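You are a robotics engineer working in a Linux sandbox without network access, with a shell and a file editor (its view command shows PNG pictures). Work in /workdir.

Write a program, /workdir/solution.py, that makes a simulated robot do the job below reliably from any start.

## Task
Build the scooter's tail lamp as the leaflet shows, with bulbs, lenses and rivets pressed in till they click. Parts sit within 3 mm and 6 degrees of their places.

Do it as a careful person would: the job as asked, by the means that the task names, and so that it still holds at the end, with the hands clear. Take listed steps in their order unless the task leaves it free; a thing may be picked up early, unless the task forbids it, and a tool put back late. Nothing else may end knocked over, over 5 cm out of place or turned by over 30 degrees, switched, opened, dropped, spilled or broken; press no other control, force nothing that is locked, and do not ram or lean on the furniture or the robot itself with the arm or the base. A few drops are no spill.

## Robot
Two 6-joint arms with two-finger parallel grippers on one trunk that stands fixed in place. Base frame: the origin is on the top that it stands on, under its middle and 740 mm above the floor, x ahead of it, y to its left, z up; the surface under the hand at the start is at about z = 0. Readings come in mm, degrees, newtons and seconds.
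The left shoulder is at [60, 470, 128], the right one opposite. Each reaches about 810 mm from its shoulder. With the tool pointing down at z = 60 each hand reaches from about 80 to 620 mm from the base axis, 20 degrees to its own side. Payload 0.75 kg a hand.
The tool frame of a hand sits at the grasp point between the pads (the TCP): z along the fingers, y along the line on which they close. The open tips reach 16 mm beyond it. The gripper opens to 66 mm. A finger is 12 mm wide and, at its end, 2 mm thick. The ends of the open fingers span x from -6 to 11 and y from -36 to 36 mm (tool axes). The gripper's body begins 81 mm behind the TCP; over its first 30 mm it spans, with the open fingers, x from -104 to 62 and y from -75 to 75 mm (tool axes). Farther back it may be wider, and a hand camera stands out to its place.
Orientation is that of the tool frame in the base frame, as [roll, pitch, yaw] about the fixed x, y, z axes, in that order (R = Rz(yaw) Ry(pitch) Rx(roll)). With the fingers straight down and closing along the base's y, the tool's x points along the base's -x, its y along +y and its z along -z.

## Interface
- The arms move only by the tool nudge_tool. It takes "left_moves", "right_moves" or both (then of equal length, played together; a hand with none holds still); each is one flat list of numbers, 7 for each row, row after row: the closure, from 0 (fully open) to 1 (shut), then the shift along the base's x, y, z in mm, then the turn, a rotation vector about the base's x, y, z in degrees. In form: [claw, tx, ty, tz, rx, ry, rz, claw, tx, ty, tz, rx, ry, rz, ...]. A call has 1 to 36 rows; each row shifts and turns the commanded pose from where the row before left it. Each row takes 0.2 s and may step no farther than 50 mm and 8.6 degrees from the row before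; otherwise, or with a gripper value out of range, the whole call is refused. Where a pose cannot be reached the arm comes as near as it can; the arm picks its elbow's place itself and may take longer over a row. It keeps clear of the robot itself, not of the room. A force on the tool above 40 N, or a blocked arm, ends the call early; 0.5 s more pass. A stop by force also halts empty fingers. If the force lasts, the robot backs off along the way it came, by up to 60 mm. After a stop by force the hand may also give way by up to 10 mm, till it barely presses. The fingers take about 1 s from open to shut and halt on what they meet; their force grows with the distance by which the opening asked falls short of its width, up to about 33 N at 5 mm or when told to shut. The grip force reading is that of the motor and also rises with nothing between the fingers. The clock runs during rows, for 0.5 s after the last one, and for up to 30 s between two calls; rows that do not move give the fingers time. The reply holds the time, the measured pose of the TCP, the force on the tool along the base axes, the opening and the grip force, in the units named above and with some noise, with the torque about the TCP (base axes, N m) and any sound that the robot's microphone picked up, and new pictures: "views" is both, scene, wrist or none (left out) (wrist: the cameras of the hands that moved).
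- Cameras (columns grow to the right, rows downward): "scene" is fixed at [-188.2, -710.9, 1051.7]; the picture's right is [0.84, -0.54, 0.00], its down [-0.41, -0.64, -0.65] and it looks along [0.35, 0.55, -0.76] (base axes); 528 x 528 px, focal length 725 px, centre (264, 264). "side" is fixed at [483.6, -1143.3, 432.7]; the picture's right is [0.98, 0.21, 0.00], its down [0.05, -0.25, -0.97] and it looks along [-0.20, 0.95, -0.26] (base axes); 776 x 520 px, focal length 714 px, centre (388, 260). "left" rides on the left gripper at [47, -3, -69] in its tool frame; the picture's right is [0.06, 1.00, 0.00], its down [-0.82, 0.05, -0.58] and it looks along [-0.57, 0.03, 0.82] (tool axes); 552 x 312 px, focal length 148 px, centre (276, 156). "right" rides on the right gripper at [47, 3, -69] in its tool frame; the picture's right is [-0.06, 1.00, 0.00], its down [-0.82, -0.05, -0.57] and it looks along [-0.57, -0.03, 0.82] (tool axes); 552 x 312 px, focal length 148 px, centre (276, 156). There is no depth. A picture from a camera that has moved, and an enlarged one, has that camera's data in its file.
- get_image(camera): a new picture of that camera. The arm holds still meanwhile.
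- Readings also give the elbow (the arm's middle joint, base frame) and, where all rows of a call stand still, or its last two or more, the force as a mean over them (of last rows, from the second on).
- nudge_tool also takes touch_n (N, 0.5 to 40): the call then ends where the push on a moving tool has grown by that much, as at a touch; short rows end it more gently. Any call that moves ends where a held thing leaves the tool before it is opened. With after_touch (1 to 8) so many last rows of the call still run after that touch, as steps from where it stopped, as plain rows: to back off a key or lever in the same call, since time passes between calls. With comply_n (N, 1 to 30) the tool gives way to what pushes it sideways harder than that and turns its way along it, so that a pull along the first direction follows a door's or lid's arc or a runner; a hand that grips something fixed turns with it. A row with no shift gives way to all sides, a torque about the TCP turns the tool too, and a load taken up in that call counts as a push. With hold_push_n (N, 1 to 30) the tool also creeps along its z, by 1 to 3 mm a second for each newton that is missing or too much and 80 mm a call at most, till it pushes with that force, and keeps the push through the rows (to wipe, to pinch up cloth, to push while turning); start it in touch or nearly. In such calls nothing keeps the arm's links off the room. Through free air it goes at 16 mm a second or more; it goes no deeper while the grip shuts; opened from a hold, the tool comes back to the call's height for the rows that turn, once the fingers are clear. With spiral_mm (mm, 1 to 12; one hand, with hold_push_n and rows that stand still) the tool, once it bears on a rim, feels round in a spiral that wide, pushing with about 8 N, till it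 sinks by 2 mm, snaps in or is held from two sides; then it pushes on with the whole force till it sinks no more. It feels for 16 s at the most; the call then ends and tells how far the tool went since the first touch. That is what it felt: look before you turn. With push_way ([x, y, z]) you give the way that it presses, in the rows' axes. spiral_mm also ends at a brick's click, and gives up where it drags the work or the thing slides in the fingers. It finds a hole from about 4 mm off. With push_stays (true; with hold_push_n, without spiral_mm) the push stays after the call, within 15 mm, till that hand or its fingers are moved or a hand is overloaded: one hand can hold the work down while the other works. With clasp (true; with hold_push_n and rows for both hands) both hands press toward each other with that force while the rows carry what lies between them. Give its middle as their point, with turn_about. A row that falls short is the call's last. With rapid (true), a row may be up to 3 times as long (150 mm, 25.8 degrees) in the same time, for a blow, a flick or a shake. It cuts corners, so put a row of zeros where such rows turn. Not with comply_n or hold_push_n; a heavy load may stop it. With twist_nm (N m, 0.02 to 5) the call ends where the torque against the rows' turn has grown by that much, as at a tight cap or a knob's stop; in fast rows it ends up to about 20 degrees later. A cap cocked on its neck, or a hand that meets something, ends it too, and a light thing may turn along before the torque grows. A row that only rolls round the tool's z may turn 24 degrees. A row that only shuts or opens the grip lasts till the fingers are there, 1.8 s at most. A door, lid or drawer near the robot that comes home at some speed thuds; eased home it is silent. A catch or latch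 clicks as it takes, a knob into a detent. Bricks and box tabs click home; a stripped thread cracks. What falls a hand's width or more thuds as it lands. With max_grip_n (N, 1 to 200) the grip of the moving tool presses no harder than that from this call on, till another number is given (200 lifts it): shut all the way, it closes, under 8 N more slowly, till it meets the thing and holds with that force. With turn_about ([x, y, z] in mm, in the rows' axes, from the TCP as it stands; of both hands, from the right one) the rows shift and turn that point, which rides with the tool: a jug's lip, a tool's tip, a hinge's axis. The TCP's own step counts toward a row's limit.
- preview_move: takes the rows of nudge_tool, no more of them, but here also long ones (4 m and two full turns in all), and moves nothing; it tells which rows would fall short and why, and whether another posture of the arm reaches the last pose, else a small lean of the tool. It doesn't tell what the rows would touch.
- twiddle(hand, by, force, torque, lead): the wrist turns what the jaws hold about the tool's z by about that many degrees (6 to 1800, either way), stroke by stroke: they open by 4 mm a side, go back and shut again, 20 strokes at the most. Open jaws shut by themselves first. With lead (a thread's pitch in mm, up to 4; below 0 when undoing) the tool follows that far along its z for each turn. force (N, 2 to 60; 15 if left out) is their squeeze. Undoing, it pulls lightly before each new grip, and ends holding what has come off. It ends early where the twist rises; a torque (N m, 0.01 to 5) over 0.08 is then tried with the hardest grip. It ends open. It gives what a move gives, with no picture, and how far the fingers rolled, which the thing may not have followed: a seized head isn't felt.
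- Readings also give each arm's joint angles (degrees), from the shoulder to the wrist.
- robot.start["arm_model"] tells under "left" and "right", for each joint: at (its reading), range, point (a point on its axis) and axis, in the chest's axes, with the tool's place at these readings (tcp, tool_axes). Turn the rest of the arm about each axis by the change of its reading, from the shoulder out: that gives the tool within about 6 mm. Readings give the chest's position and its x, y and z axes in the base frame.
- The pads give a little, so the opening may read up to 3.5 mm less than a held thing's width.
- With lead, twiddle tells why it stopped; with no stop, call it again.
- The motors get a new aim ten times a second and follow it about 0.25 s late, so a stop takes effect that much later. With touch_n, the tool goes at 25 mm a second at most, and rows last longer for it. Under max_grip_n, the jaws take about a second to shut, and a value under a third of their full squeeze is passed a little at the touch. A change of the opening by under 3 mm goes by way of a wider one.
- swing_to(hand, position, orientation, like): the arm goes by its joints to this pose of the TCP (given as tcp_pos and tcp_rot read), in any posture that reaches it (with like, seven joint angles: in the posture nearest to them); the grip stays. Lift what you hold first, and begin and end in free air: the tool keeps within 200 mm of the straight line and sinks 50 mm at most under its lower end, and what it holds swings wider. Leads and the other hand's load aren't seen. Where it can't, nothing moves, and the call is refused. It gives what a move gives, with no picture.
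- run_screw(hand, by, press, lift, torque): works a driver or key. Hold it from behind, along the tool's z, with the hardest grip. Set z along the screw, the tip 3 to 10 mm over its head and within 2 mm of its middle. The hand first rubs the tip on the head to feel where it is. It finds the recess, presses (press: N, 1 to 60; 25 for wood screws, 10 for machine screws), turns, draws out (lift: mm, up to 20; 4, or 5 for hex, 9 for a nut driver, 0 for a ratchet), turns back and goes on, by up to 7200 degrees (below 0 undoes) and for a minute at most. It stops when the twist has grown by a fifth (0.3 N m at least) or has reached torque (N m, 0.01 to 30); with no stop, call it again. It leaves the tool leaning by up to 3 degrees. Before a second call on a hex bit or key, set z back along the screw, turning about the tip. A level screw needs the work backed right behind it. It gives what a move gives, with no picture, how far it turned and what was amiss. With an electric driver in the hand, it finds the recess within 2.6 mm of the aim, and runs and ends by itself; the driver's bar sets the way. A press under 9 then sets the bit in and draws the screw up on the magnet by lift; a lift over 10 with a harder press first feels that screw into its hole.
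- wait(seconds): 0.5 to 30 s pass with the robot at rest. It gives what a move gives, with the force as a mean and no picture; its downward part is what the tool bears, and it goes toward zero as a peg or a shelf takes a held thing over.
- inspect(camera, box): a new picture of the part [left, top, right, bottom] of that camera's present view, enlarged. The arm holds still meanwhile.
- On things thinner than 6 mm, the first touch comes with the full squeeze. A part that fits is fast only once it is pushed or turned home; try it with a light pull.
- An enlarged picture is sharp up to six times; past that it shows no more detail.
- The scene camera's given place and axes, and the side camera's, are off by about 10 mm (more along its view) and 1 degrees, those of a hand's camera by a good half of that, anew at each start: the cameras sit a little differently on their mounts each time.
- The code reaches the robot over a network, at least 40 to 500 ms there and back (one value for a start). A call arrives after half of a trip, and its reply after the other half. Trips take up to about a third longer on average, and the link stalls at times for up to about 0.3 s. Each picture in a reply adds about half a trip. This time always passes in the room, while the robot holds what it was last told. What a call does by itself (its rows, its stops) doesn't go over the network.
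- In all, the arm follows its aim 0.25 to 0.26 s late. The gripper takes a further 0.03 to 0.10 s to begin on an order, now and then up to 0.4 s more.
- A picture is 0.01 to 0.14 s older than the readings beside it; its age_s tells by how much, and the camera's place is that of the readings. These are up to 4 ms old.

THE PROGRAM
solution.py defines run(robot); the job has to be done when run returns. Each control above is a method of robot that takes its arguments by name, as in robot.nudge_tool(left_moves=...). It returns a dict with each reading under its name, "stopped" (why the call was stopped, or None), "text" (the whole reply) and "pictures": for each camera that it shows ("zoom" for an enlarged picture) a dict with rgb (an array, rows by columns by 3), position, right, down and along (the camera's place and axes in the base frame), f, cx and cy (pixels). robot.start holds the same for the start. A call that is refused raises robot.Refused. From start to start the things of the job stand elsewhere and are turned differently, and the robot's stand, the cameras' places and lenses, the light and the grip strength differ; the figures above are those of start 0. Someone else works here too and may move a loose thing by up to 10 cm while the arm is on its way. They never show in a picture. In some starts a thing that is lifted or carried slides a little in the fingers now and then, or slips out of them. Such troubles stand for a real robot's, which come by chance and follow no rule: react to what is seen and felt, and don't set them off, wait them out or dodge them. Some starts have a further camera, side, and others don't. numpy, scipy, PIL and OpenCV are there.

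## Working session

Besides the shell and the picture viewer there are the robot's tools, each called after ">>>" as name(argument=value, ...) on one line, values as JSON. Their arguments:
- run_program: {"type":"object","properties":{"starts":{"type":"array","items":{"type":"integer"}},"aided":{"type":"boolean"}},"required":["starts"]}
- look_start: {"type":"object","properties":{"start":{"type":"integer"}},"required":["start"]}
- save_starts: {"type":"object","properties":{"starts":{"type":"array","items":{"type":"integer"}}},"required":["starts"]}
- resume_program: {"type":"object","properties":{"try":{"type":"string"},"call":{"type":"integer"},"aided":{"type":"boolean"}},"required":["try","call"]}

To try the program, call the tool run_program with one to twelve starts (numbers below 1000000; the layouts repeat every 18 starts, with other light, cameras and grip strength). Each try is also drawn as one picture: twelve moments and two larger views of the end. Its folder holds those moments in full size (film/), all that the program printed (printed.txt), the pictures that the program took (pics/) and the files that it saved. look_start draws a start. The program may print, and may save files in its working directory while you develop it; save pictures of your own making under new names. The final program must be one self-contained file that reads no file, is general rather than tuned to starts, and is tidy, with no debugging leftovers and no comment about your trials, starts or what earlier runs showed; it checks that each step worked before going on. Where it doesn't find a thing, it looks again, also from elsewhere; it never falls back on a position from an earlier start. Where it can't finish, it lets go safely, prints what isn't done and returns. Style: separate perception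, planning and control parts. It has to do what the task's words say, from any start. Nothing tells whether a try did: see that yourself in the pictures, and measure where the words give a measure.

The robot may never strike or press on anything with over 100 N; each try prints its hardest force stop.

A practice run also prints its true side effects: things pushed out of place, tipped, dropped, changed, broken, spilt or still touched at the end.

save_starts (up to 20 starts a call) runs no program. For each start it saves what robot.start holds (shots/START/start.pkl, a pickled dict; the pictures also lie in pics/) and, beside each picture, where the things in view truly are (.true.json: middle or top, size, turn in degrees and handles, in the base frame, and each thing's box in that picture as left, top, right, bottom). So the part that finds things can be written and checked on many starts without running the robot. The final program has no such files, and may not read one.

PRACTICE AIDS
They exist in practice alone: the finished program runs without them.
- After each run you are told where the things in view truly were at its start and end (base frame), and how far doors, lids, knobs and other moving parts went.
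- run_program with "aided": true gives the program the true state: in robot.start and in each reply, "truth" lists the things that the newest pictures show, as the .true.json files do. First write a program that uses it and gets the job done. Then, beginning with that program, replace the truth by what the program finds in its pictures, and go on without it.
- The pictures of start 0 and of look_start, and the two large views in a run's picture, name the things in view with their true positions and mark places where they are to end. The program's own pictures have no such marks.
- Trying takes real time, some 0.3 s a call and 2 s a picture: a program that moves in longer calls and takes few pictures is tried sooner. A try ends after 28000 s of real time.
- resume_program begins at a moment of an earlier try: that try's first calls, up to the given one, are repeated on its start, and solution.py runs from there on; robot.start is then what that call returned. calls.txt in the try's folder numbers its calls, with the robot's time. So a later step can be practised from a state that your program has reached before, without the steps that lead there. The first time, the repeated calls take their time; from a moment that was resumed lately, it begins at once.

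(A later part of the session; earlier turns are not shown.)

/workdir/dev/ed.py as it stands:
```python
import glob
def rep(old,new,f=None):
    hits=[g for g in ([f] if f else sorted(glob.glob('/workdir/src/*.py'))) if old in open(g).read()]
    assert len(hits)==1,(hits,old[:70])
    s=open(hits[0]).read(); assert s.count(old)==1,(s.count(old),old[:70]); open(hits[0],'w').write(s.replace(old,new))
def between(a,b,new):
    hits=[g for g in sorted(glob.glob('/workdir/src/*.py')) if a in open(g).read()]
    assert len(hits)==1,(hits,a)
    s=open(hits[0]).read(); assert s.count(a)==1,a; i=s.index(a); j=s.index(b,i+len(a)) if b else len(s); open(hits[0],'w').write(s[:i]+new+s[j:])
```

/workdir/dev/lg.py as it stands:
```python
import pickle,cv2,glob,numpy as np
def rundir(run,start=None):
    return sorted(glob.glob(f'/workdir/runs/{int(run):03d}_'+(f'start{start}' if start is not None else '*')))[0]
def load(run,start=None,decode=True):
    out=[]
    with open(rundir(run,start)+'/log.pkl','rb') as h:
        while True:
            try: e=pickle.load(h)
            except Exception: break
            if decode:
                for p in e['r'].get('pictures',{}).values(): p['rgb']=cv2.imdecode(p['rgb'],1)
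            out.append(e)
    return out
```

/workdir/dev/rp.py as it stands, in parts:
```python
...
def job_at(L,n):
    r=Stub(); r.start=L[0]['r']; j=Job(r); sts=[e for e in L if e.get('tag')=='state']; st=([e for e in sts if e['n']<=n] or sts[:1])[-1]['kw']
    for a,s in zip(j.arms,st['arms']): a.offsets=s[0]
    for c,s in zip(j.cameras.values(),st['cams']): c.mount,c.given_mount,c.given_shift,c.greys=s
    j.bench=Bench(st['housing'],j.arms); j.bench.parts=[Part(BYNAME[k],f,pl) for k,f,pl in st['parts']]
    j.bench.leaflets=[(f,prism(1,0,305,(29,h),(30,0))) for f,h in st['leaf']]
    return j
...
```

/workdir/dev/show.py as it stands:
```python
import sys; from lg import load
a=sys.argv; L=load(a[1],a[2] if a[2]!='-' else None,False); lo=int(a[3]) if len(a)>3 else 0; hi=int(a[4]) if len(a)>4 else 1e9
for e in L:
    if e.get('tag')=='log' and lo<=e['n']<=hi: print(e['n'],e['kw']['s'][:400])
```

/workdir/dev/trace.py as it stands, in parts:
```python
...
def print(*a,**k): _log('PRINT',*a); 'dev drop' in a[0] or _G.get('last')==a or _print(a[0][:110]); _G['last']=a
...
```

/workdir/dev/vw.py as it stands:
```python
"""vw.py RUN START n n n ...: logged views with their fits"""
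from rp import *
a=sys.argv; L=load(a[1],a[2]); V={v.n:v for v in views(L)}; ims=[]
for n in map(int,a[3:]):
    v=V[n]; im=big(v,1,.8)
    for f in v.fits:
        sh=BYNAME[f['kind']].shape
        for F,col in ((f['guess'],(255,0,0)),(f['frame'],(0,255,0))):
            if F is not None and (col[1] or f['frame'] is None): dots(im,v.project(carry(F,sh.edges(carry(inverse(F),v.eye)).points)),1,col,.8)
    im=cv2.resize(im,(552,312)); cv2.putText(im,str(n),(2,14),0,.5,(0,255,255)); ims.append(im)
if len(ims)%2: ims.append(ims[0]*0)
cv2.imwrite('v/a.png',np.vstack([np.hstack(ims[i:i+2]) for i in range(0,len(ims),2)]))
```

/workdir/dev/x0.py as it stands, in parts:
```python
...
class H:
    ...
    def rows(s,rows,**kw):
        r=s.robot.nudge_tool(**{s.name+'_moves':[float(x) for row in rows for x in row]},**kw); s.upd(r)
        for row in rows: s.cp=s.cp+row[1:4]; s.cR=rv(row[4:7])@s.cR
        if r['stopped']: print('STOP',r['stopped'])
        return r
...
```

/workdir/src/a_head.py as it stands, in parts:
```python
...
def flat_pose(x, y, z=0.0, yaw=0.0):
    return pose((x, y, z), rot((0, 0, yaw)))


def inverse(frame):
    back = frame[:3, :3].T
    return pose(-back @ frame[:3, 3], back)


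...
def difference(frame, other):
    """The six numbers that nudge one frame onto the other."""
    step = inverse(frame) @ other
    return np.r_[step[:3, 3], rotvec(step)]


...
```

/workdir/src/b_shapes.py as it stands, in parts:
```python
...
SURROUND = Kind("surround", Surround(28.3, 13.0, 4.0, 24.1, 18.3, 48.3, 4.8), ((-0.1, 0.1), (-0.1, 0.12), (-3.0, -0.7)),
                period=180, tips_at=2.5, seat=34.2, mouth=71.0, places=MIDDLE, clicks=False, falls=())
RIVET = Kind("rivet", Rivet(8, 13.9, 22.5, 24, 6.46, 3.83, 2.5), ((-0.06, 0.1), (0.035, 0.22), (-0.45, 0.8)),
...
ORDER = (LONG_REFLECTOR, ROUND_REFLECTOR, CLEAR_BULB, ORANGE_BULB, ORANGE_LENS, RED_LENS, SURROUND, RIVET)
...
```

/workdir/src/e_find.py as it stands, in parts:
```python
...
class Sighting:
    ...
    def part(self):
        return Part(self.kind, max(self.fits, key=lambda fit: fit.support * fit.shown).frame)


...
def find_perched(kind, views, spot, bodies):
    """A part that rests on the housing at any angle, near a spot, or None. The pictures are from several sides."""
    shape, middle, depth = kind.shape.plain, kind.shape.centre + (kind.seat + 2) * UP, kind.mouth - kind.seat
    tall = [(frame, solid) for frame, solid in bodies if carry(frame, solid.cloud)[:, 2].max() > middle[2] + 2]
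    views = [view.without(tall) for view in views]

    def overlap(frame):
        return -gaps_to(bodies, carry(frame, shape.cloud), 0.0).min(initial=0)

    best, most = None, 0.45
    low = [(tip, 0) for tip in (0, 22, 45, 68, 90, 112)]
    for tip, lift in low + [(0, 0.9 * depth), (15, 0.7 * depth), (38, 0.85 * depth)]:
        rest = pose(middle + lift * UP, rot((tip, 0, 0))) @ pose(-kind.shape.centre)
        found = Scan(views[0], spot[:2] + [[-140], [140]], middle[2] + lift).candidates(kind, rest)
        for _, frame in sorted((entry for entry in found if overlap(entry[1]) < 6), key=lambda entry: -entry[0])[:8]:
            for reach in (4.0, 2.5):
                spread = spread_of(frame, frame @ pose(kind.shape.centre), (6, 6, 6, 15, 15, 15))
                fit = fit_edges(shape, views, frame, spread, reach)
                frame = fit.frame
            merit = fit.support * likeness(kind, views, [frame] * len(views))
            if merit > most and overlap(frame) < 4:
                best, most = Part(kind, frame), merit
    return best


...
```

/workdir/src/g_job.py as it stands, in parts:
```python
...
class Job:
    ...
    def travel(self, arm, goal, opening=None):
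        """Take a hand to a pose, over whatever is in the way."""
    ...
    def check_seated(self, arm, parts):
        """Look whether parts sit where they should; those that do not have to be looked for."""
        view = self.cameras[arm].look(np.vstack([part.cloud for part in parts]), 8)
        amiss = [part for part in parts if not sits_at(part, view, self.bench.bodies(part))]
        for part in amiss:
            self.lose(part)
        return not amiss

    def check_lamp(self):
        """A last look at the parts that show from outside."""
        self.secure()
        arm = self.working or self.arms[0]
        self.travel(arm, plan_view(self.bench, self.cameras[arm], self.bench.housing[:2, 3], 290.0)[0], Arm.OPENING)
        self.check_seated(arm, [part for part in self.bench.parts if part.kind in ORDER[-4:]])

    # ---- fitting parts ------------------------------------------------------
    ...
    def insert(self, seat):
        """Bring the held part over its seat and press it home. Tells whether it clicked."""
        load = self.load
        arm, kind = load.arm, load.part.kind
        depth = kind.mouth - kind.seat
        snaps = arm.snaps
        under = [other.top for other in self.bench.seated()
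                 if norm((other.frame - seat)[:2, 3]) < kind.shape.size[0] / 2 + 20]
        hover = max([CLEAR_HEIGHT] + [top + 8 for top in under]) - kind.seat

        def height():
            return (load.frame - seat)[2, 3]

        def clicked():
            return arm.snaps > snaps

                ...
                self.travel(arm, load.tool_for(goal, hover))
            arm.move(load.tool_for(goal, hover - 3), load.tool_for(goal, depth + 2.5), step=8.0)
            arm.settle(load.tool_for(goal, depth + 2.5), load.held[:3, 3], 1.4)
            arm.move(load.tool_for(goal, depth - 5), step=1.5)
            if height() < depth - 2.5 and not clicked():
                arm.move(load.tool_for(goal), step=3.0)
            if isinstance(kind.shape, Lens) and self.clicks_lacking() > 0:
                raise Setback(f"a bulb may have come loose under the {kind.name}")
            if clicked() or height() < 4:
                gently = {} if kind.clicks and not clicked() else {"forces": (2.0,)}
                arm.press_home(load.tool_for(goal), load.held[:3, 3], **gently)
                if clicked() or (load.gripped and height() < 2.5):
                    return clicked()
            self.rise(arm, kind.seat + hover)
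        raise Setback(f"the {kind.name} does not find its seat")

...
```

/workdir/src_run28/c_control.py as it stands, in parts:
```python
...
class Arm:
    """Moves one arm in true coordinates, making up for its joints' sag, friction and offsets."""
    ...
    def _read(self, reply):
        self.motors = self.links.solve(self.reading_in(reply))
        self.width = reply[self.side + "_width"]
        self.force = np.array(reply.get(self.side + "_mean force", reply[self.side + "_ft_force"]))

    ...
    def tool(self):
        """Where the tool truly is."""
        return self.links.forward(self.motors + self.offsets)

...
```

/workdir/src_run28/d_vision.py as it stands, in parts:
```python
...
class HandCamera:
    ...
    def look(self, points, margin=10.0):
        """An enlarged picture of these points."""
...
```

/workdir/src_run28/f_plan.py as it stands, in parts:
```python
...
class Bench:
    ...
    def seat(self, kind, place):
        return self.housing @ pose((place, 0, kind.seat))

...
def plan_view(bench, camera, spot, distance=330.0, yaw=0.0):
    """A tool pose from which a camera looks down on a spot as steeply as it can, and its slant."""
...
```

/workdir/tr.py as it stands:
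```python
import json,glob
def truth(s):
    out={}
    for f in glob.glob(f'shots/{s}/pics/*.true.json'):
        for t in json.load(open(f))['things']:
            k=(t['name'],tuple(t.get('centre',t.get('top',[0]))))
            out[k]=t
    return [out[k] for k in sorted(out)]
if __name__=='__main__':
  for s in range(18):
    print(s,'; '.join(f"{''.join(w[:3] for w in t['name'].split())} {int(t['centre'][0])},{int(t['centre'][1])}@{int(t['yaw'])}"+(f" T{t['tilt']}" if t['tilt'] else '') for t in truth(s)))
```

```bash
cd /workdir && cat dev/rp.py | head -60; cat > dev/sur.py <<'EOF'
import sys,glob; sys.path.insert(0,'/workdir/dev')
from lg import load
import numpy as np
def show(run,s,full):
    L=load(run,s,False); on=False; out=[]
    for e in L:
        if e.get('tag')=='log':
            t=e['kw']['s']
            if t.startswith('=='): on='surround' in t; took=False
            if on and t.startswith('took'): took=True
            if on and (full or t[:4] in('took','inha','pres','PRIN')): out.append((f"{e['n']}    " if full else '')+t[:110 if full else 48])
        elif on and took and e.get('r') and e['name']=='nudge_tool':
            side='left' if 'left_moves' in e['kw'] else 'right'; r=e['r']; m=np.reshape(e['kw'][side+'_moves'],(-1,7))
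            if full: out.append(' '.join(map(str,(e['n'],side,len(m),'claw %.2f'%m[-1,0],m[:,1:4].sum(0).round(1),r[side+'_tcp_pos'],r[side+'_tcp_rot'],r[side+'_ft_force'],r[side+'_width'],r.get('heard')))))
            elif r.get('heard'): out.append('!!'+r['heard'])
    print(run,s,('\n' if full else ' | ').join(out))
if __name__=='__main__':
    if len(sys.argv)>2 and sys.argv[1]!='all':
        for s in sys.argv[2:]: show(sys.argv[1],s,True)
    else:
        for run in sys.argv[2:]:
            for d in sorted(glob.glob(f'runs/{run}_*')): show(run,d.split('start')[1],False)
EOF
./py dev/sur.py 029 122 126 127 | cut -c1-150
```

```text
"""helpers to replay logged views"""
from pre import *
import solution as S
from solution import *
from tr import truth
KN=kinds(); BYNAME={k.name:k for k in ORDER}
def views(L):
    out=[]
    for e in L:
        if e['name']=='inspect': p=e['r']['pictures']['zoom']
        if e.get('tag')=='view':
            kw=e['kw']; v=View(p,kw['camera'],kw['grey']); v.tool=kw['tool']; v.n=e['n']; v.side=kw['what']; v.picture=p
            for f in HAND.fingers(kw['w']): v.hide(carry(v.tool,f[f[:,2]>-55]))
            v.fits=[]; out.append(v)
        if e.get('tag')=='fit': out[-1].fits.append(e['kw'])
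    return out
class Stub: pass
def job_at(L,n):
    r=Stub(); r.start=L[0]['r']; j=Job(r); sts=[e for e in L if e.get('tag')=='state']; st=([e for e in sts if e['n']<=n] or sts[:1])[-1]['kw']
    for a,s in zip(j.arms,st['arms']): a.offsets=s[0]
    for c,s in zip(j.cameras.values(),st['cams']): c.mount,c.given_mount,c.given_shift,c.greys=s
    j.bench=Bench(st['housing'],j.arms); j.bench.parts=[Part(BYNAME[k],f,pl) for k,f,pl in st['parts']]
    j.bench.leaflets=[(f,prism(1,0,305,(29,h),(30,0))) for f,h in st['leaf']]
    return j
def calls(L,lo,hi):
    j=job_at(L,lo)
    for e in L:
        if not lo<=e['n']<=hi: continue
        if e.get('tag')=='log': print(e['n'],'   ',e['kw']['s'][:150])
        if e['name']=='nudge_tool':
            a=[a for a in j.arms if a.side+'_moves' in e['kw']][0]; a._read(e['r']); rows=np.reshape(e['kw'][a.side+'_moves'],(-1,7))
            print(e['n'],a.side[0],len(rows),'sum',rows[:,1:4].sum(0).round(1),'pad',carry(a.tool,Hand.PAD).round(1),'w',a.width,'F',a.force.round(),'q',a.motors.round(),e['r'].get('heard') or '',(e['r']['stopped'] or '')[:60])
if __name__=='__main__':
    a=sys.argv; calls(load(a[1],a[2],False),int(a[3]),int(a[4]))
029 122 255    == surround
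257    locate 0.4 0.2 -0.7 -0.0 -0.0 -0.1 z 1.5 like 0.52 sup 0.82/0.82/0.78#2
259    took left 497 29 8 lean 20 cost 9.4 w 54.2
260 left 10 claw 1.00 [-1.6 -0.4 56.3] [495.1, 28.0, 78.7] [-178.4, 21.3, 87.4] [2.5, -2.5, -0.6] 54.2 None
261 left 19 claw 1.00 [-231.4  -66.6   26.6] [261.9, -37.9, 108.4] [-178.0, 20.4, 91.6] [-0.4, 1.3, -1.3] 54.2 None
262    inhand -0.5 0.4 -1.3 -0.2 -0.3 0.0 sup 0.80/0.80/0.80#1
263 left 7 claw 1.00 [ -0.   -0.5 -17.7] [263.7, -36.7, 90.5] [-177.9, 19.8, 91.7] [-0.4, 1.5, -1.0] 54.2 None
264 left 2 claw 1.00 [0. 0. 0.] [264.0, -37.3, 90.9] [-177.9, 20.0, 92.1] [1.0, -0.4, 0.0] 54.2 None
265 left 7 claw 1.00 [ 0.1 -0.1 -7.5] [265.1, -38.4, 86.3] [-178.0, 20.3, 92.2] [1.4, -0.2, 2.5] 54.2 None
266 left 14 claw 1.00 [  0.6  -0.7 -31.9] [265.3, -41.3, 81.6] [-178.5, 22.5, 92.0] [-6.4, 16.6, 21.0] 54.2 None
267 left 8 claw 1.00 [-0.1 -2.2 61.5] [265.2, -40.9, 111.9] [-178.5, 22.3, 91.8] [-0.9, 0.8, -2.1] 54.2 None
268 left 7 claw 1.00 [-0.9  3.4 -5.7] [264.0, -36.9, 105.2] [-177.7, 19.9, 92.1] [0.7, -0.5, -1.5] 54.2 None
269    inhand 0.5 -0.2 -4.9 -0.1 2.7 -0.0 sup 0.73/0.73/0.73#1
270 left 7 claw 1.00 [  0.8  -2.4 -20.7] [265.0, -38.4, 85.6] [-177.8, 22.6, 91.8] [-2.4, 3.7, -1.9] 54.2 None
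271 left 2 claw 1.00 [0. 0. 0.] [266.0, -39.8, 87.4] [-177.9, 22.9, 92.3] [0.4, -1.5, 0.4] 54.2 None
272 left 2 claw 1.00 [0. 0. 0.] [265.1, -39.7, 87.2] [-177.8, 22.9, 92.1] [0.1, -0.4, -0.5] 54.2 None
273 left 8 claw 1.00 [ 0.1 -0.1 -7.6] [265.4, -40.0, 78.6] [-177.8, 22.9, 92.1] [0.7, -2.4, -1.1] 54.2 None
274 left 13 claw 1.00 [  0.7  -0.7 -31.8] [265.7, -40.7, 52.0] [-178.0, 23.4, 92.0] [0.8, -0.3, 1.9] 54.2 None
275 left 10 claw 1.00 [-0.4  0.2 59.4] [264.9, -40.7, 104.9] [-177.8, 23.1, 91.8] [1.0, -1.7, -1.1] 54.2 pop, pop, pop
276 left 7 claw 1.00 [-0.7  1.  -3.7] [263.8, -38.6, 102.5] [-177.7, 22.5, 91.9] [-0.8, 2.0, -1.4] 54.2 None
277    inhand 0.1 -0.0 -0.0 -0.0 0.4 0.0 sup 0.81/0.81/0.81#1
278 left 7 claw 1.00 [  1.5  -0.4 -16.3] [265.5, -38.7, 85.9] [-177.8, 22.9, 91.9] [0.1, 0.0, -1.1] 54.2 None
279 left 7 claw 1.00 [ 0.2 -0.2 -7.6] [266.0, -40.0, 81.3] [-178.0, 23.5, 92.0] [0.1, -1.4, -0.6] 54.2 None
280 left 14 claw 1.00 [  0.6  -0.6 -31.8] [265.8, -40.5, 52.2] [-177.9, 23.6, 92.1] [0.5, -1.8, 2.5] 54.2 snap
281 left 4 claw 1.00 [ -2.1   4.3 -12.8] [265.9, -40.5, 52.1] [-178.0, 23.6, 92.1] [-1.0, 0.9, 10.1] 54.2 None
282 left 5 claw 1.00 [ 1.  -3.3 11. ] [265.8, -40.5, 52.1] [-178.1, 23.6, 92.0] [0.4, -1.9, 2.4] 54.2 None
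282    pressed surround err -0.9 -0.3 4.4 u -0 left snaps 8 pops 3
283 left 3 claw 0.05 [0. 0. 0.] [265.9, -40.4, 52.0] [-178.2, 23.6, 91.9] [0.3, 0.9, -0.5] 62.2 None
284 left 10 claw 0.05 [-0.3 -0.5 61.5] [266.2, -42.8, 106.9] [-178.4, 24.1, 91.6] [0.5, -2.6, 0.1] 62.2 None
285    sits surround sup 0.77/0.77/0.77#1
029 126 255    == surround
258    locate 0.1 0.3 0.3 0.0 -0.0 -0.1 z -0.5 like 0.75 sup 0.83/0.83/0.83#2
260    took right 462 -102 6 lean 10 cost 7.5 w 54.0
261 right 10 claw 1.00 [-0.9 -1.2 58.9] [461.5, -94.8, 79.0] [-179.7, 11.2, -88.3] [2.3, 3.1, -0.3] 54.0 None
262 right 18 claw 1.00 [-202.1   59.6   27.2] [259.5, -35.3, 109.9] [179.7, 11.3, -92.5] [-0.6, -0.2, -0.9] 54.0 None
263    inhand 0.1 0.1 -0.6 -0.0 -0.0 -0.0 sup 0.88/0.88/0.88#1
264 right 7 claw 1.00 [  0.3   0.6 -16.4] [260.4, -35.6, 93.7] [179.8, 11.1, -92.7] [0.9, 0.1, 0.0] 54.0 None
265 right 7 claw 1.00 [ 0.2  0.1 -7.6] [260.5, -36.5, 86.5] [179.9, 11.1, -92.7] [-0.6, -1.9, -1.9] 54.0 pop
266 right 13 claw 1.00 [  0.5   0.7 -31.8] [261.3, -35.3, 55.1] [179.8, 11.2, -92.7] [-0.7, 0.0, -0.6] 54.0 None
267 right 4 claw 1.00 [ -1.9  -3.7 -10.4] [261.2, -35.2, 54.9] [179.7, 11.3, -92.8] [-0.2, -0.2, 8.5] 54.0 None
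268 right 5 claw 1.00 [1.2 2.9 6.3] [261.2, -35.2, 54.9] [179.7, 11.3, -92.8] [0.7, -0.1, 2.0] 54.0 None
268    pressed surround err -0.8 -0.1 0.4 u 0 right snaps 7 pops 1
269 right 3 claw 0.05 [0. 0. 0.] [261.2, -35.4, 54.8] [179.7, 11.2, -92.8] [0.8, -0.4, 0.0] 63.1 None
270 right 10 claw 0.05 [-0.1  0.2 57.9] [261.8, -35.5, 107.6] [179.9, 11.2, -92.9] [1.0, 0.5, 0.5] 63.1 None
271    sits surround sup 0.78/0.78/0.78#1
029 127 244    == surround
247    locate -1.3 -0.6 -0.1 0.0 -0.0 0.1 z 0.9 like 0.81 sup 0.82/0.82/0.81#2
249    took left 497 3 7 lean 20 cost 10.8 w 56.0
250 left 10 claw 1.00 [-0.8  2.2 56.5] [495.7, 54.4, 78.2] [-178.0, 20.1, 90.7] [-0.1, -0.2, -0.1] 56.0 None
251 left 19 claw 1.00 [-230.4  -44.2   24.6] [263.2, 9.7, 107.9] [-178.1, 19.1, 90.4] [0.7, -1.7, -0.5] 56.0 None
252    inhand 0.3 0.2 -0.8 0.3 0.3 -0.2 sup 0.73/0.73/0.73#1
253 left 7 claw 1.00 [  0.1  -0.8 -17. ] [266.3, 10.7, 90.5] [-178.7, 19.5, 90.7] [1.3, -1.2, 0.0] 56.0 None
254 left 7 claw 1.00 [ 0.1 -0.2 -7.5] [266.3, 11.0, 83.8] [-178.9, 19.4, 90.8] [0.3, 0.9, -0.5] 56.0 pop
255 left 13 claw 1.00 [  0.6  -0.6 -31.8] [266.9, 10.4, 53.7] [-178.7, 19.5, 90.8] [-0.1, 0.4, -0.5] 56.0 None
256 left 4 claw 1.00 [ -2.5   4.7 -11.6] [267.3, 10.2, 53.5] [-178.8, 19.6, 90.8] [1.0, -0.3, 7.5] 56.0 None
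257 left 5 claw 1.00 [ 2.1 -2.8  7.3] [267.0, 10.1, 53.5] [-178.6, 19.6, 90.9] [0.7, -0.8, 1.1] 56.0 None
257    pressed surround err -0.1 0.3 1.5 u 0 left snaps 7 pops 1
258 left 3 claw 0.05 [0. 0. 0.] [267.4, 10.6, 52.2] [-178.8, 19.7, 90.9] [1.2, -2.3, 0.4] 63.0 None
259 left 10 claw 0.05 [ 0.1 -0.4 59.4] [266.7, 9.9, 106.4] [-178.6, 19.8, 90.8] [0.2, -1.2, -0.9] 63.0 None
260    sits surround sup 0.60/0.60/0.60#1
```

```bash
cd /workdir && ./py dev/sur.py all 025 028 029 | sed 's/pressed surround/P/; s/inhand/ih/g; s/sup [0-9./#]*//g' | cut -c1-250
```

```text
025 106 took right 461 -194 6 lean 10 cost 7.7 w 54.0 | ih -0.2 0.2 -0.1 0.3 -0.1 0.1  | P err 0.1 0.0 0.5 u 0 right snaps
025 107 took right 462 2 6 lean 20 cost 9.2 w 54.0 | ih -0.9 0.1 -3.6 0.4 0.2 -0.5  | P err -0.4 0.1 1.4 u 0 right snap
025 108 took right 461 -102 5 lean 10 cost 7.6 w 54.1 | ih 0.1 0.1 -0.8 -0.0 0.1 -0.1  | P err -1.1 -0.3 0.6 u 0 right sna
025 109 took left 497 3 7 lean 20 cost 10.9 w 55.9 | ih -0.1 0.1 -0.2 0.4 0.3 0.0  | P err 0.3 0.1 1.1 u 0 left snaps 
025 110 took right 464 -61 9 lean 10 cost 7.0 w 54.2 | ih 1.1 -0.3 -1.8 0.1 0.2 0.1  | P err -1.3 0.2 0.7 u 0 right snap
025 111 took right 463 -42 5 lean 10 cost 8.3 w 54.0 | ih 0.3 0.2 -0.3 -0.3 0.1 -0.0  | P err -0.6 0.6 0.2 u -0 right sna
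025 112 took left 448 35 5 lean 10 cost 8.1 w 54.1 | ih -0.0 0.0 -0.1 -0.0 0.1 -0.0  | P err -0.1 -0.0 0.6 u 0 left snap
025 113 PRINT Setback: the fingers have not closed on th | took left 430 25 7 lean 10 cost 7.4 w 54.1 | ih -0.7 0.0 -0.3 0.0 0.1 0.3  | P err -0.4 0.5 0.4 u 0 left snaps
028 114 took right 468 -60 5 lean 10 cost 7.6 w 54.2 | ih 0.1 0.0 -0.2 0.1 -0.0 -0.2  | P err -0.2 -0.5 0.5 u 0 right sna
028 115 took left 460 62 8 lean 10 cost 6.8 w 54.0 | ih -0.3 0.0 -0.1 -0.3 -0.0 0.1  | P err 0.5 -0.2 0.7 u 0 left snaps
028 116 took right 493 -56 6 lean 10 cost 8.1 w 54.1 | ih 1.1 -0.2 3.6 -0.0 0.4 -0.4  | P err 0.2 -0.2 0.6 u 0 right snap
028 117 took right 461 -42 8 lean 10 cost 7.6 w 54.1 | ih 0.1 -0.0 -0.4 0.4 0.3 -0.1  | P err 0.1 -0.4 0.8 u 0 right snap
028 118 PRINT Setback: the fingers have not closed on th | took right 435 -58 6 lean 10 cost 7.6 w 54.4 | ih 0.6 0.3 -0.4 -0.1 0.1 -0.0  | P err -0.5 0.4 0.6 u 0 right snap
028 119 took right 475 -12 7 lean 20 cost 9.2 w 54.0 | ih -0.1 -0.0 -0.5 -0.2 0.1 -0.1  | P err 0.0 -0.4 1.0 u 0 right snap
028 120 took right 442 -48 8 lean 10 cost 7.1 w 54.2 | ih 1.2 -0.2 5.1 -0.2 0.1 -0.4  | P err -0.4 -0.1 0.7 u 0 right sna
028 121 took right 470 -21 6 lean 20 cost 8.7 w 54.3 | ih -1.4 -0.2 -0.4 0.2 -0.1 0.0  | P err -0.1 -0.7 0.6 u 0 right sna
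029 122 took left 497 29 8 lean 20 cost 9.4 w 54.2 | ih -0.5 0.4 -1.3 -0.2 -0.3 0.0  | ih 0.5 -0.2 -4.9 -0.1 2.7 -0.0  | !!pop, pop, pop | ih 0.1 -0.0 -0.0 -0.0 0.4 0.0  | !!snap | P err -0.9 -0.3 4.4 u -0 left sna
029 123 took right 444 -64 6 lean 10 cost 7.7 w 54.1 | ih 0.0 -0.0 0.2 0.0 -0.1 -0.1  | P err 0.2 0.3 0.3 u 0 right snaps
029 124 took right 461 -194 6 lean 10 cost 7.7 w 54.1 | ih -0.3 0.2 -0.7 0.4 -0.1 -0.1  | P err -1.2 0.3 0.7 u 0 right snap
029 125 took right 461 1 6 lean 20 cost 8.9 w 54.2 | ih -0.7 -0.1 -0.0 0.4 -0.1 0.0  | P err -0.9 -0.2 0.6 u 0 right sna
029 126 took right 462 -102 6 lean 10 cost 7.5 w 54.0 | ih 0.1 0.1 -0.6 -0.0 -0.0 -0.0  | !!pop | P err -0.8 -0.1 0.4 u 0 right sna
029 127 took left 497 3 7 lean 20 cost 10.8 w 56.0 | ih 0.3 0.2 -0.8 0.3 0.3 -0.2  | !!pop | P err -0.1 0.3 1.5 u 0 left snaps
029 128 PRINT Setback: the fingers do not get down besid | PRINT Setback: the surround is not where it was | took left 455 0 10 lean 20 cost 8.1 w 54.3 | ih -0.5 0.2 -0.5 -0.3 0.1 0.1  | P err 0.3 0.6 0.7 u 0 left snaps 
029 129 took right 463 -41 4 lean 10 cost 8.3 w 54.3 | ih -0.6 0.1 0.1 -0.3 -0.0 0.1  | P err -0.8 0.8 0.4 u 0 right snap
```

```bash
cd /workdir && ./py dev/vw.py 029 122 257 262 269 277 285 254
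```

```text
Traceback (most recent call last):
  File "/workdir/dev/vw.py", line 5, in <module>
    v=V[n]; im=big(v,1,.8)
      ~^^^
KeyError: 254
```

View /workdir/v/a.png

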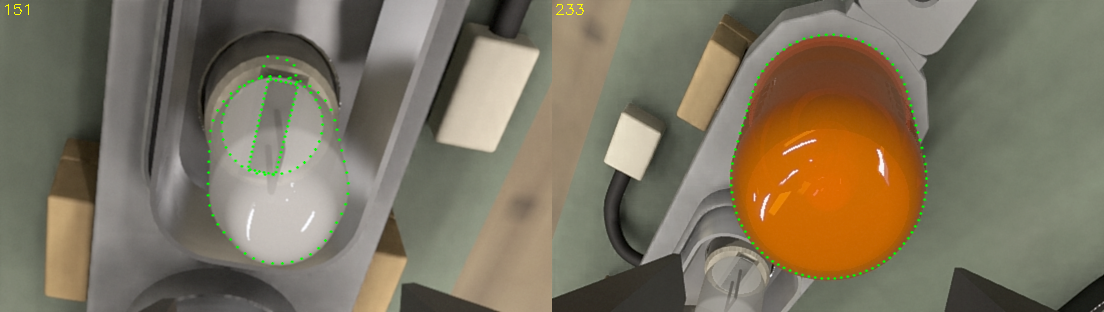

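```bash
cd /workdir && ./py dev/vw.py 029 122 257 262 269 277 285 255
```

```text
(no output)
```

View /workdir/v/a.png

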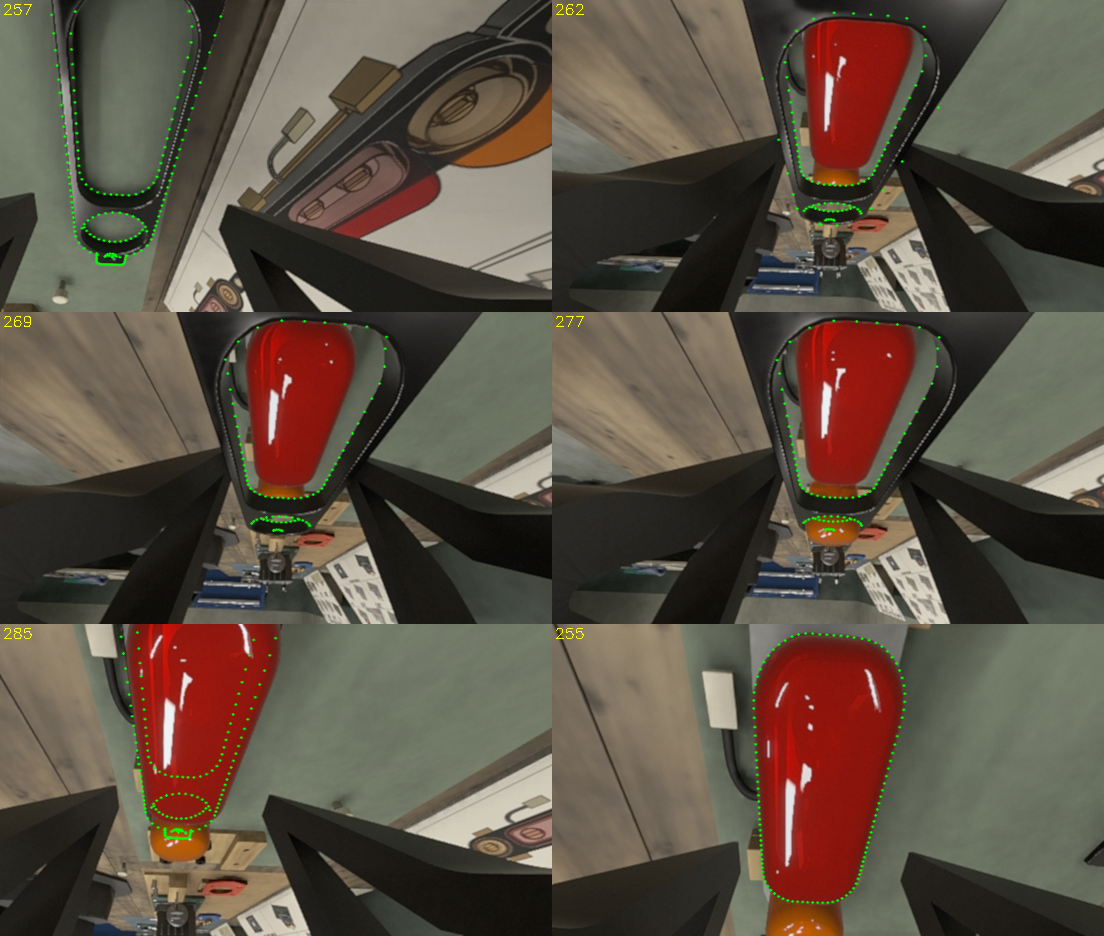

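```bash
cd /workdir && cat > dev/sur2.py <<'EOF'
from rp import *
import glob
def one(run,s):
    L=load(run,s,False); held=None; rows=[]
    for e in L:
        if e.get('tag')=='fit' and e['kw']['what']=='hand' and e['kw']['kind']=='surround' and held is None:
            held=inverse(tool)@e['kw']['frame']; j=job_at(L,e['n']); seat=j.bench.seat(SURROUND,0); n0=e['n']
        if e.get('tag')=='view': tool=e['kw']['tool']
        if held is not None and e['name']=='inspect' and e['n']>n0: break
        if held is not None and e['name']=='nudge_tool':
            a=[a for a in j.arms if a.side+'_moves' in e['kw']][0]; a._read(e['r']); m=np.reshape(e['kw'][a.side+'_moves'],(-1,7))
            if m[-1,0]<1: break
            f=a.tool@held; g=seat@flat_pose(0,0,0,0 if seat[:3,0]@a.tool[:3,0]>0 else 180)
            if f[:3,0]@g[:3,0]<0: f=f@flat_pose(0,0,0,180)
            rows.append((difference(g,f),e['r'].get('heard') or '',a.side))
    k=[i for i,r in enumerate(rows) if r[0][2]<36.5][0]
    F=lambda d:' '.join(f'{x:5.1f}' for x in d)
    print(run,s,rows[0][2][0],F(rows[k-1][0]),'|',F(rows[k][0]),'|',F(rows[-1][0]),' '.join(r[1] for r in rows if r[1]))
for run in sys.argv[1:]:
    for d in sorted(glob.glob(f'runs/{run}_*')):
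        try: one(run,d.split('start')[1])
        except Exception as x: print(run,d,repr(x)[:50])
EOF
./py dev/sur2.py 019 025 028 029
```

```text
019 54 r  -0.8   0.7  39.6   0.1   0.2   0.3 |   0.9   0.1  30.6  -0.0  -0.1   0.2 |  -0.1   0.1   0.6   0.1  -0.0   0.0 
019 55 l  -0.6   0.7  39.4  -0.1   0.2   0.0 |   0.1  -0.0  31.7   0.1   0.0   0.0 |   0.2   0.1   1.1  -0.0   0.2   0.2 
019 56 r  -0.4  -0.2  39.9  -0.1   0.4   0.2 |  -0.0  -0.6  31.6  -0.0   0.4   0.0 |  -1.7   0.7   0.9   0.2   0.6   0.1 
019 58 l   0.3   0.4  39.5   0.0   0.0  -0.0 |  -1.1  -0.6  32.3  -0.1   0.2   0.0 |  -1.1  -0.1   0.8  -0.0   0.3   0.2 
019 59 r   0.6  -0.9  38.2   0.1  -0.1   0.1 |  -1.3  -0.1  35.0   0.3   0.3   0.2 |  -0.1  -0.1  55.3   0.1  -0.0  -0.0 
019 60 r   0.4  -0.7  39.6  -0.3  -0.1   0.1 |  -0.3   0.2  31.3  -0.0   0.1  -0.0 |  -0.8  -0.0   0.4  -0.0   0.2   0.2 
019 61 l   0.2   0.7  38.5   0.1  -0.0   0.0 |  -0.1   0.5  30.7   0.1  -0.0   0.1 |   0.1   0.3   1.2  -0.0  -0.1   0.0 
019 runs/019_start62 ValueError('matmul: Input operand 1 does not have 
025 106 r   1.2  -0.3  38.8  -0.2  -0.0  -0.1 |   0.5  -0.3  31.3   0.1  -0.1   0.0 |   0.1   0.0   0.5  -0.1   0.1   0.1 
025 107 r   1.1  -0.2  39.1  -0.3  -0.1  -0.0 |   0.5   0.5  32.6   0.0   0.1  -0.2 |  -0.4  -0.1   1.4  -0.2   0.4   0.0 
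025 108 r  -0.2   1.1  38.5   0.2   0.1  -0.2 |   0.2  -0.0  31.0  -0.2  -0.0  -0.1 |  -1.1   0.3   0.6   0.0   0.3  -0.1 
025 109 l   0.9   0.8  38.4  -0.0  -0.2  -0.5 |  -0.1  -0.6  31.1  -0.1  -0.2  -0.2 |   0.3  -0.1   1.1   0.1   0.2  -0.1 
025 110 r   1.1   0.1  39.0   0.0   0.1   0.0 |   0.3  -0.1  32.1  -0.1   0.2  -0.2 |  -1.3  -0.2   0.7  -0.0   0.4   0.1 
025 111 r  -0.4  -0.1  39.8   0.1   0.1   0.0 |   0.6  -0.5  32.8  -0.1   0.1   0.2 |  -0.6  -0.6   0.2   0.0   0.2   0.2 
025 112 l   0.3  -0.3  39.3   0.0  -0.1   0.1 |  -0.8  -0.2  31.4   0.0   0.3  -0.2 |  -0.1   0.0   0.6  -0.0   0.0  -0.2 
025 113 l   0.0   0.2  39.3   0.1   0.1   0.4 |   0.5   0.1  31.4   0.0  -0.1   0.1 |  -0.3  -0.5   0.4  -0.0   0.1   0.5 
028 114 r   0.3  -0.5  40.0  -0.1  -0.2   0.1 |  -0.7  -0.1  32.2  -0.1   0.1   0.1 |  -0.2   0.5   0.5   0.0   0.2   0.2 
028 115 l  -0.2   0.9  39.7   0.2   0.1  -0.3 |   0.1   0.7  30.7   0.2  -0.0   0.0 |   0.5   0.2   0.7   0.2  -0.1  -0.2 
028 116 r   0.1   0.4  39.8   0.1   0.1  -0.0 |   0.4  -0.0  30.7  -0.0   0.1   0.1 |   0.2   0.2   0.6   0.1   0.1   0.0 
028 117 r   1.2   0.3  39.1  -0.2   0.0  -0.2 |   0.4  -0.2  31.4  -0.0   0.1  -0.0 |   0.1   0.4   0.8   0.1   0.2  -0.1 
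028 118 r  -0.1  -0.5  39.2  -0.3   0.0   0.2 |  -0.2   0.1  31.6  -0.1   0.1   0.1 |  -0.5  -0.4   0.6  -0.2   0.1   0.2 
028 119 r   0.2   0.8  38.9   0.3   0.1  -0.1 |   0.7  -0.2  29.0  -0.0  -0.1  -0.0 |   0.0   0.3   1.0   0.2   0.0  -0.1 
028 120 r   0.8   0.6  38.7   0.1  -0.1   0.1 |   0.1  -0.1  31.8  -0.0   0.0   0.1 |  -0.4   0.1   0.7   0.1   0.2  -0.1 
028 121 r   0.7   0.6  38.9   0.1  -0.1   0.1 |   0.1   0.2  31.5   0.0  -0.2   0.4 |  -0.1   0.7   0.6   0.2   0.2   0.2 
029 122 l   0.6   0.2  38.9   0.1  -0.1   0.1 |  -0.6  -0.8  34.3  -0.0   0.2   0.3 |   1.1   0.2  53.2   0.2  -0.2   0.1 
029 123 r  -0.3   0.2  39.3   0.0  -0.0   0.4 |  -0.8  -0.2  31.4  -0.1   0.1  -0.1 |   0.2  -0.3   0.3   0.1   0.3  -0.2 
029 124 r  -0.7   0.1  39.4  -0.0   0.1  -0.3 |  -0.7   0.2  31.9  -0.1  -0.0  -0.1 |  -1.2  -0.3   0.7  -0.0   0.0   0.1 
029 125 r   0.7   0.0  39.2   0.0  -0.2  -0.0 |  -0.1   0.6  32.8   0.0  -0.2  -0.2 |  -0.9   0.2   0.6   0.0  -0.3   0.3 
029 126 r  -0.3  -0.5  39.2   0.1  -0.0   0.1 |   0.6  -0.4  32.0   0.2  -0.0   0.1 |  -0.8   0.1   0.4   0.0   0.2   0.1 pop
029 127 l   0.5   0.2  38.5  -0.1   0.2   0.0 |   0.8   0.1  31.8  -0.3   0.1   0.2 |  -0.1  -0.3   1.5   0.0   0.3   0.1 pop
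029 128 l   0.6   0.6  37.9   0.1  -0.2  -0.1 |   0.1   0.4  31.5  -0.0   0.0  -0.1 |   0.3  -0.6   0.7  -0.3  -0.0  -0.2 
029 129 r   0.8  -0.7  39.2  -0.1  -0.1  -0.2 |  -1.1   0.2  31.1  -0.0   0.1  -0.3 |  -0.8  -0.8   0.4  -0.0   0.3  -0.1 
```

```bash
cd /workdir && for r in 025 028 029; do for d in runs/${r}_*; do s=${d##*start}; ./py dev/show.py $r $s | grep -i "sits surround" | awk '{printf "%s %s  ",$2,substr($5,1,4)}'; echo -n " | "; done; echo; done; cat > /tmp/e1.py <<'EOF'
import sys; sys.path.insert(0,'/workdir/dev')
from ed import *
rep("seat=34.2, mouth=71.0,","seat=34.2, mouth=69.0,")
rep("""        depth = kind.mouth - kind.seat
        snaps = arm.snaps
""","""        depth = kind.mouth - kind.seat
        slack = max(2.5, depth / 4)     # a part that has gone in this far is not drawn out again
        snaps = arm.snaps
""")
rep("if clicked() or height() < 4:","if clicked() or height() < slack + 1.5:")
rep("(load.gripped and height() < 2.5)","(load.gripped and height() < slack)")
rep("""        view = self.cameras[arm].look(np.vstack([part.cloud for part in parts]), 8)
        amiss""","""        camera, cloud = self.cameras[arm], np.vstack([part.cloud for part in parts])
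        if np.ptp(cloud, axis=0).max() > 150:       # too much for a close look
            self.travel(arm, plan_view(self.bench, camera, self.bench.housing[:2, 3], 290.0)[0], Arm.OPENING)
        view = camera.look(cloud, 8)
        amiss""")
rep("""        arm = self.working or self.arms[0]
        self.travel(arm, plan_view(self.bench, self.cameras[arm], self.bench.housing[:2, 3], 290.0)[0], Arm.OPENING)
        self.check_seated(arm, [part for part in self.bench.parts if part.kind in ORDER[-4:]])
""","""        self.check_seated(self.working or self.arms[0], [part for part in self.bench.parts if part.kind in ORDER[-4:]])
""")
rep("(38, 0.85 * depth)","(38, 0.9 * depth)")
EOF
python3 /tmp/e1.py; ./build final; python3 /tmp/unused.py;  ./py dev/rp.py 029 128 240 262 | cut -c1-170
```

```text
sits 0.94  sits 0.80   | sits 0.79  sits 0.68   | sits 0.76  sits 0.69   | sits 0.61  sits 0.90   | sits 0.77  sits 0.72   | sits 0.66  sits 0.90   | sits 0.80  sits 0.80   | sits 0.84  sits 0.80   | 
sits 0.63  sits 0.72   | sits 0.74  sits 0.88   | sits 0.69  sits 0.72   | sits 0.77  sits 0.80   | sits 0.87  sits 0.78   | sits 0.80  sits 0.76   | sits 0.69  sits 0.71   | sits 0.89  sits 0.82   | 
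sits 0.77  sits 0.85   | sits 0.84  sits 0.90   | sits 0.84  sits 0.81   | sits 0.89  sits 0.91   | sits 0.78  sits 0.87   | sits 0.60  sits 0.77   | sits 0.81  sits 0.79   | sits 0.73  sits 0.83   | 
never read: []
inner_edges 317 ['eye']
edges 435 ['eye']
undefined: set()
120 2135
240 l 4 sum [ 0.1 -0.1 -3.3] pad [262.3 -41.1  58.9] w 45.0 F [-0.  1. -2.] q [-67.  48.  56.  -5.  67.  25.] snap 
241 l 4 sum [ -1.4   3.4 -12.7] pad [262.3 -41.1  58.9] w 45.0 F [-0.  0.  6.] q [-67.  48.  56.  -5.  67.  25.]  
242 l 5 sum [ 1.  -2.5  7.7] pad [262.2 -41.1  58.9] w 45.0 F [-1.  1.  0.] q [-67.  48.  56.  -5.  67.  25.]  
242     pressed red lens err -0.7 0.2 1.2 u 0 left snaps 7 pops 0
243 l 3 sum [0. 0. 0.] pad [261.4 -40.6  58.8] w 51.9 F [-1.  2.  0.] q [-67.  48.  56.  -5.  67.  25.]  
244 l 10 sum [-1.   0.1 56.4] pad [262.  -41.3 107.7] w 51.9 F [ 1. -4. -0.] q [-67.  46.  50.  -5.  75.  24.]  
245     sits red lens sup 0.89/0.89/0.89#1
245     == surround
246 l 19 sum [ 19.4 472.  102.2] pad [278.3 431.3 220.8] w 66.0 F [2. 1. 0.] q [-10. -14. 103.  -1.  91.  -9.]  
247 r 20 sum [ 182.   376.2 -146.5] pad [463.2 -60.8  64.3] w 66.0 F [ 5.  4. -0.] q [ 44.  56.  40.   5.  77. -51.]  
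248     locate 0.2 -0.7 -0.1 -0.0 -0.0 -0.2 z 3.5 like 0.68 sup 0.80/0.80/0.80#2
249 r 13 sum [  1.2   1.2 -52. ] pad [465.4 -59.   24.9] w 66.0 F [-1. -0.  8.] q [ 44.  58.  45.   6.  70. -51.]  
249     PRINT Setback: the fingers do not get down beside the surround
250 r 11 sum [ 0.6  0.8 84.6] pad [464.6 -58.9  98.3] w 66.0 F [ 0.  0. -0.] q [ 44.  56.  35.   5.  83. -50.]  
250     == surround
251 r 31 sum [ -1.   -5.4 -32.4] pad [465.3 -61.3  66.8] w 66.0 F [0. 2. 1.] q [ 46.  64.  25.  -3.  91. 133.]  
252     locate None sup 0.20/0.24/0.19#16
252     PRINT Setback: the surround is not where it was
252     == surround
253 r 19 sum [-56.3 -44.  182.6] pad [ 407.1 -103.6  252.5] w 66.0 F [-0.  1. -0.] q [ 45.  39.  33.   3. 100.  44.]  
255 r 9 sum [ 79.8 -21.4  -4.6] pad [ 489.5 -126.9  245.5] w 66.0 F [-1. -1. -0.] q [37. 43. 29.  3. 92. 36.]  
256     find 2 views want 1 got 1 [('surround', '454 2 10', '0', '0.93')]
257 r 16 sum [-206.3 -307.4  -31.7] pad [ 277.9 -430.6  221. ] w 66.0 F [ 1. -1. -0.] q [ 11. -14. 103.  -2.  91.   9.]  
258 l 20 sum [ 175.5 -427.  -141.4] pad [453.    0.3  66.1] w 66.0 F [ 3. -4.  0.] q [-45.  59.  36. -16.  71.  48.]  
259     locate -1.8 -0.5 -0.7 -0.0 -0.0 0.1 z 3.2 like 0.66 sup 0.84/0.84/0.82#2
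260 l 13 sum [  1.7  -2.6 -52.4] pad [455.2   0.9  14.3] w 66.0 F [ 1. -1.  0.] q [-45.  62.  41. -16.  64.  50.]  
261 l 3 sum [0. 0. 0.] pad [454.6   0.9  14.3] w 54.3 F [-1.  1. -0.] q [-45.  62.  41. -17.  64.  50.]  
261     took left 455 0 10 lean 20 cost 8.1 w 54.3
262 l 10 sum [-1.4  1.3 55.3] pad [454.5   0.6  66.1] w 54.3 F [ 1. -1. -1.] q [-45.  60.  35. -16.  72.  48.]  
```

```bash
cd /workdir && ./build
```

```text
(no output)
```

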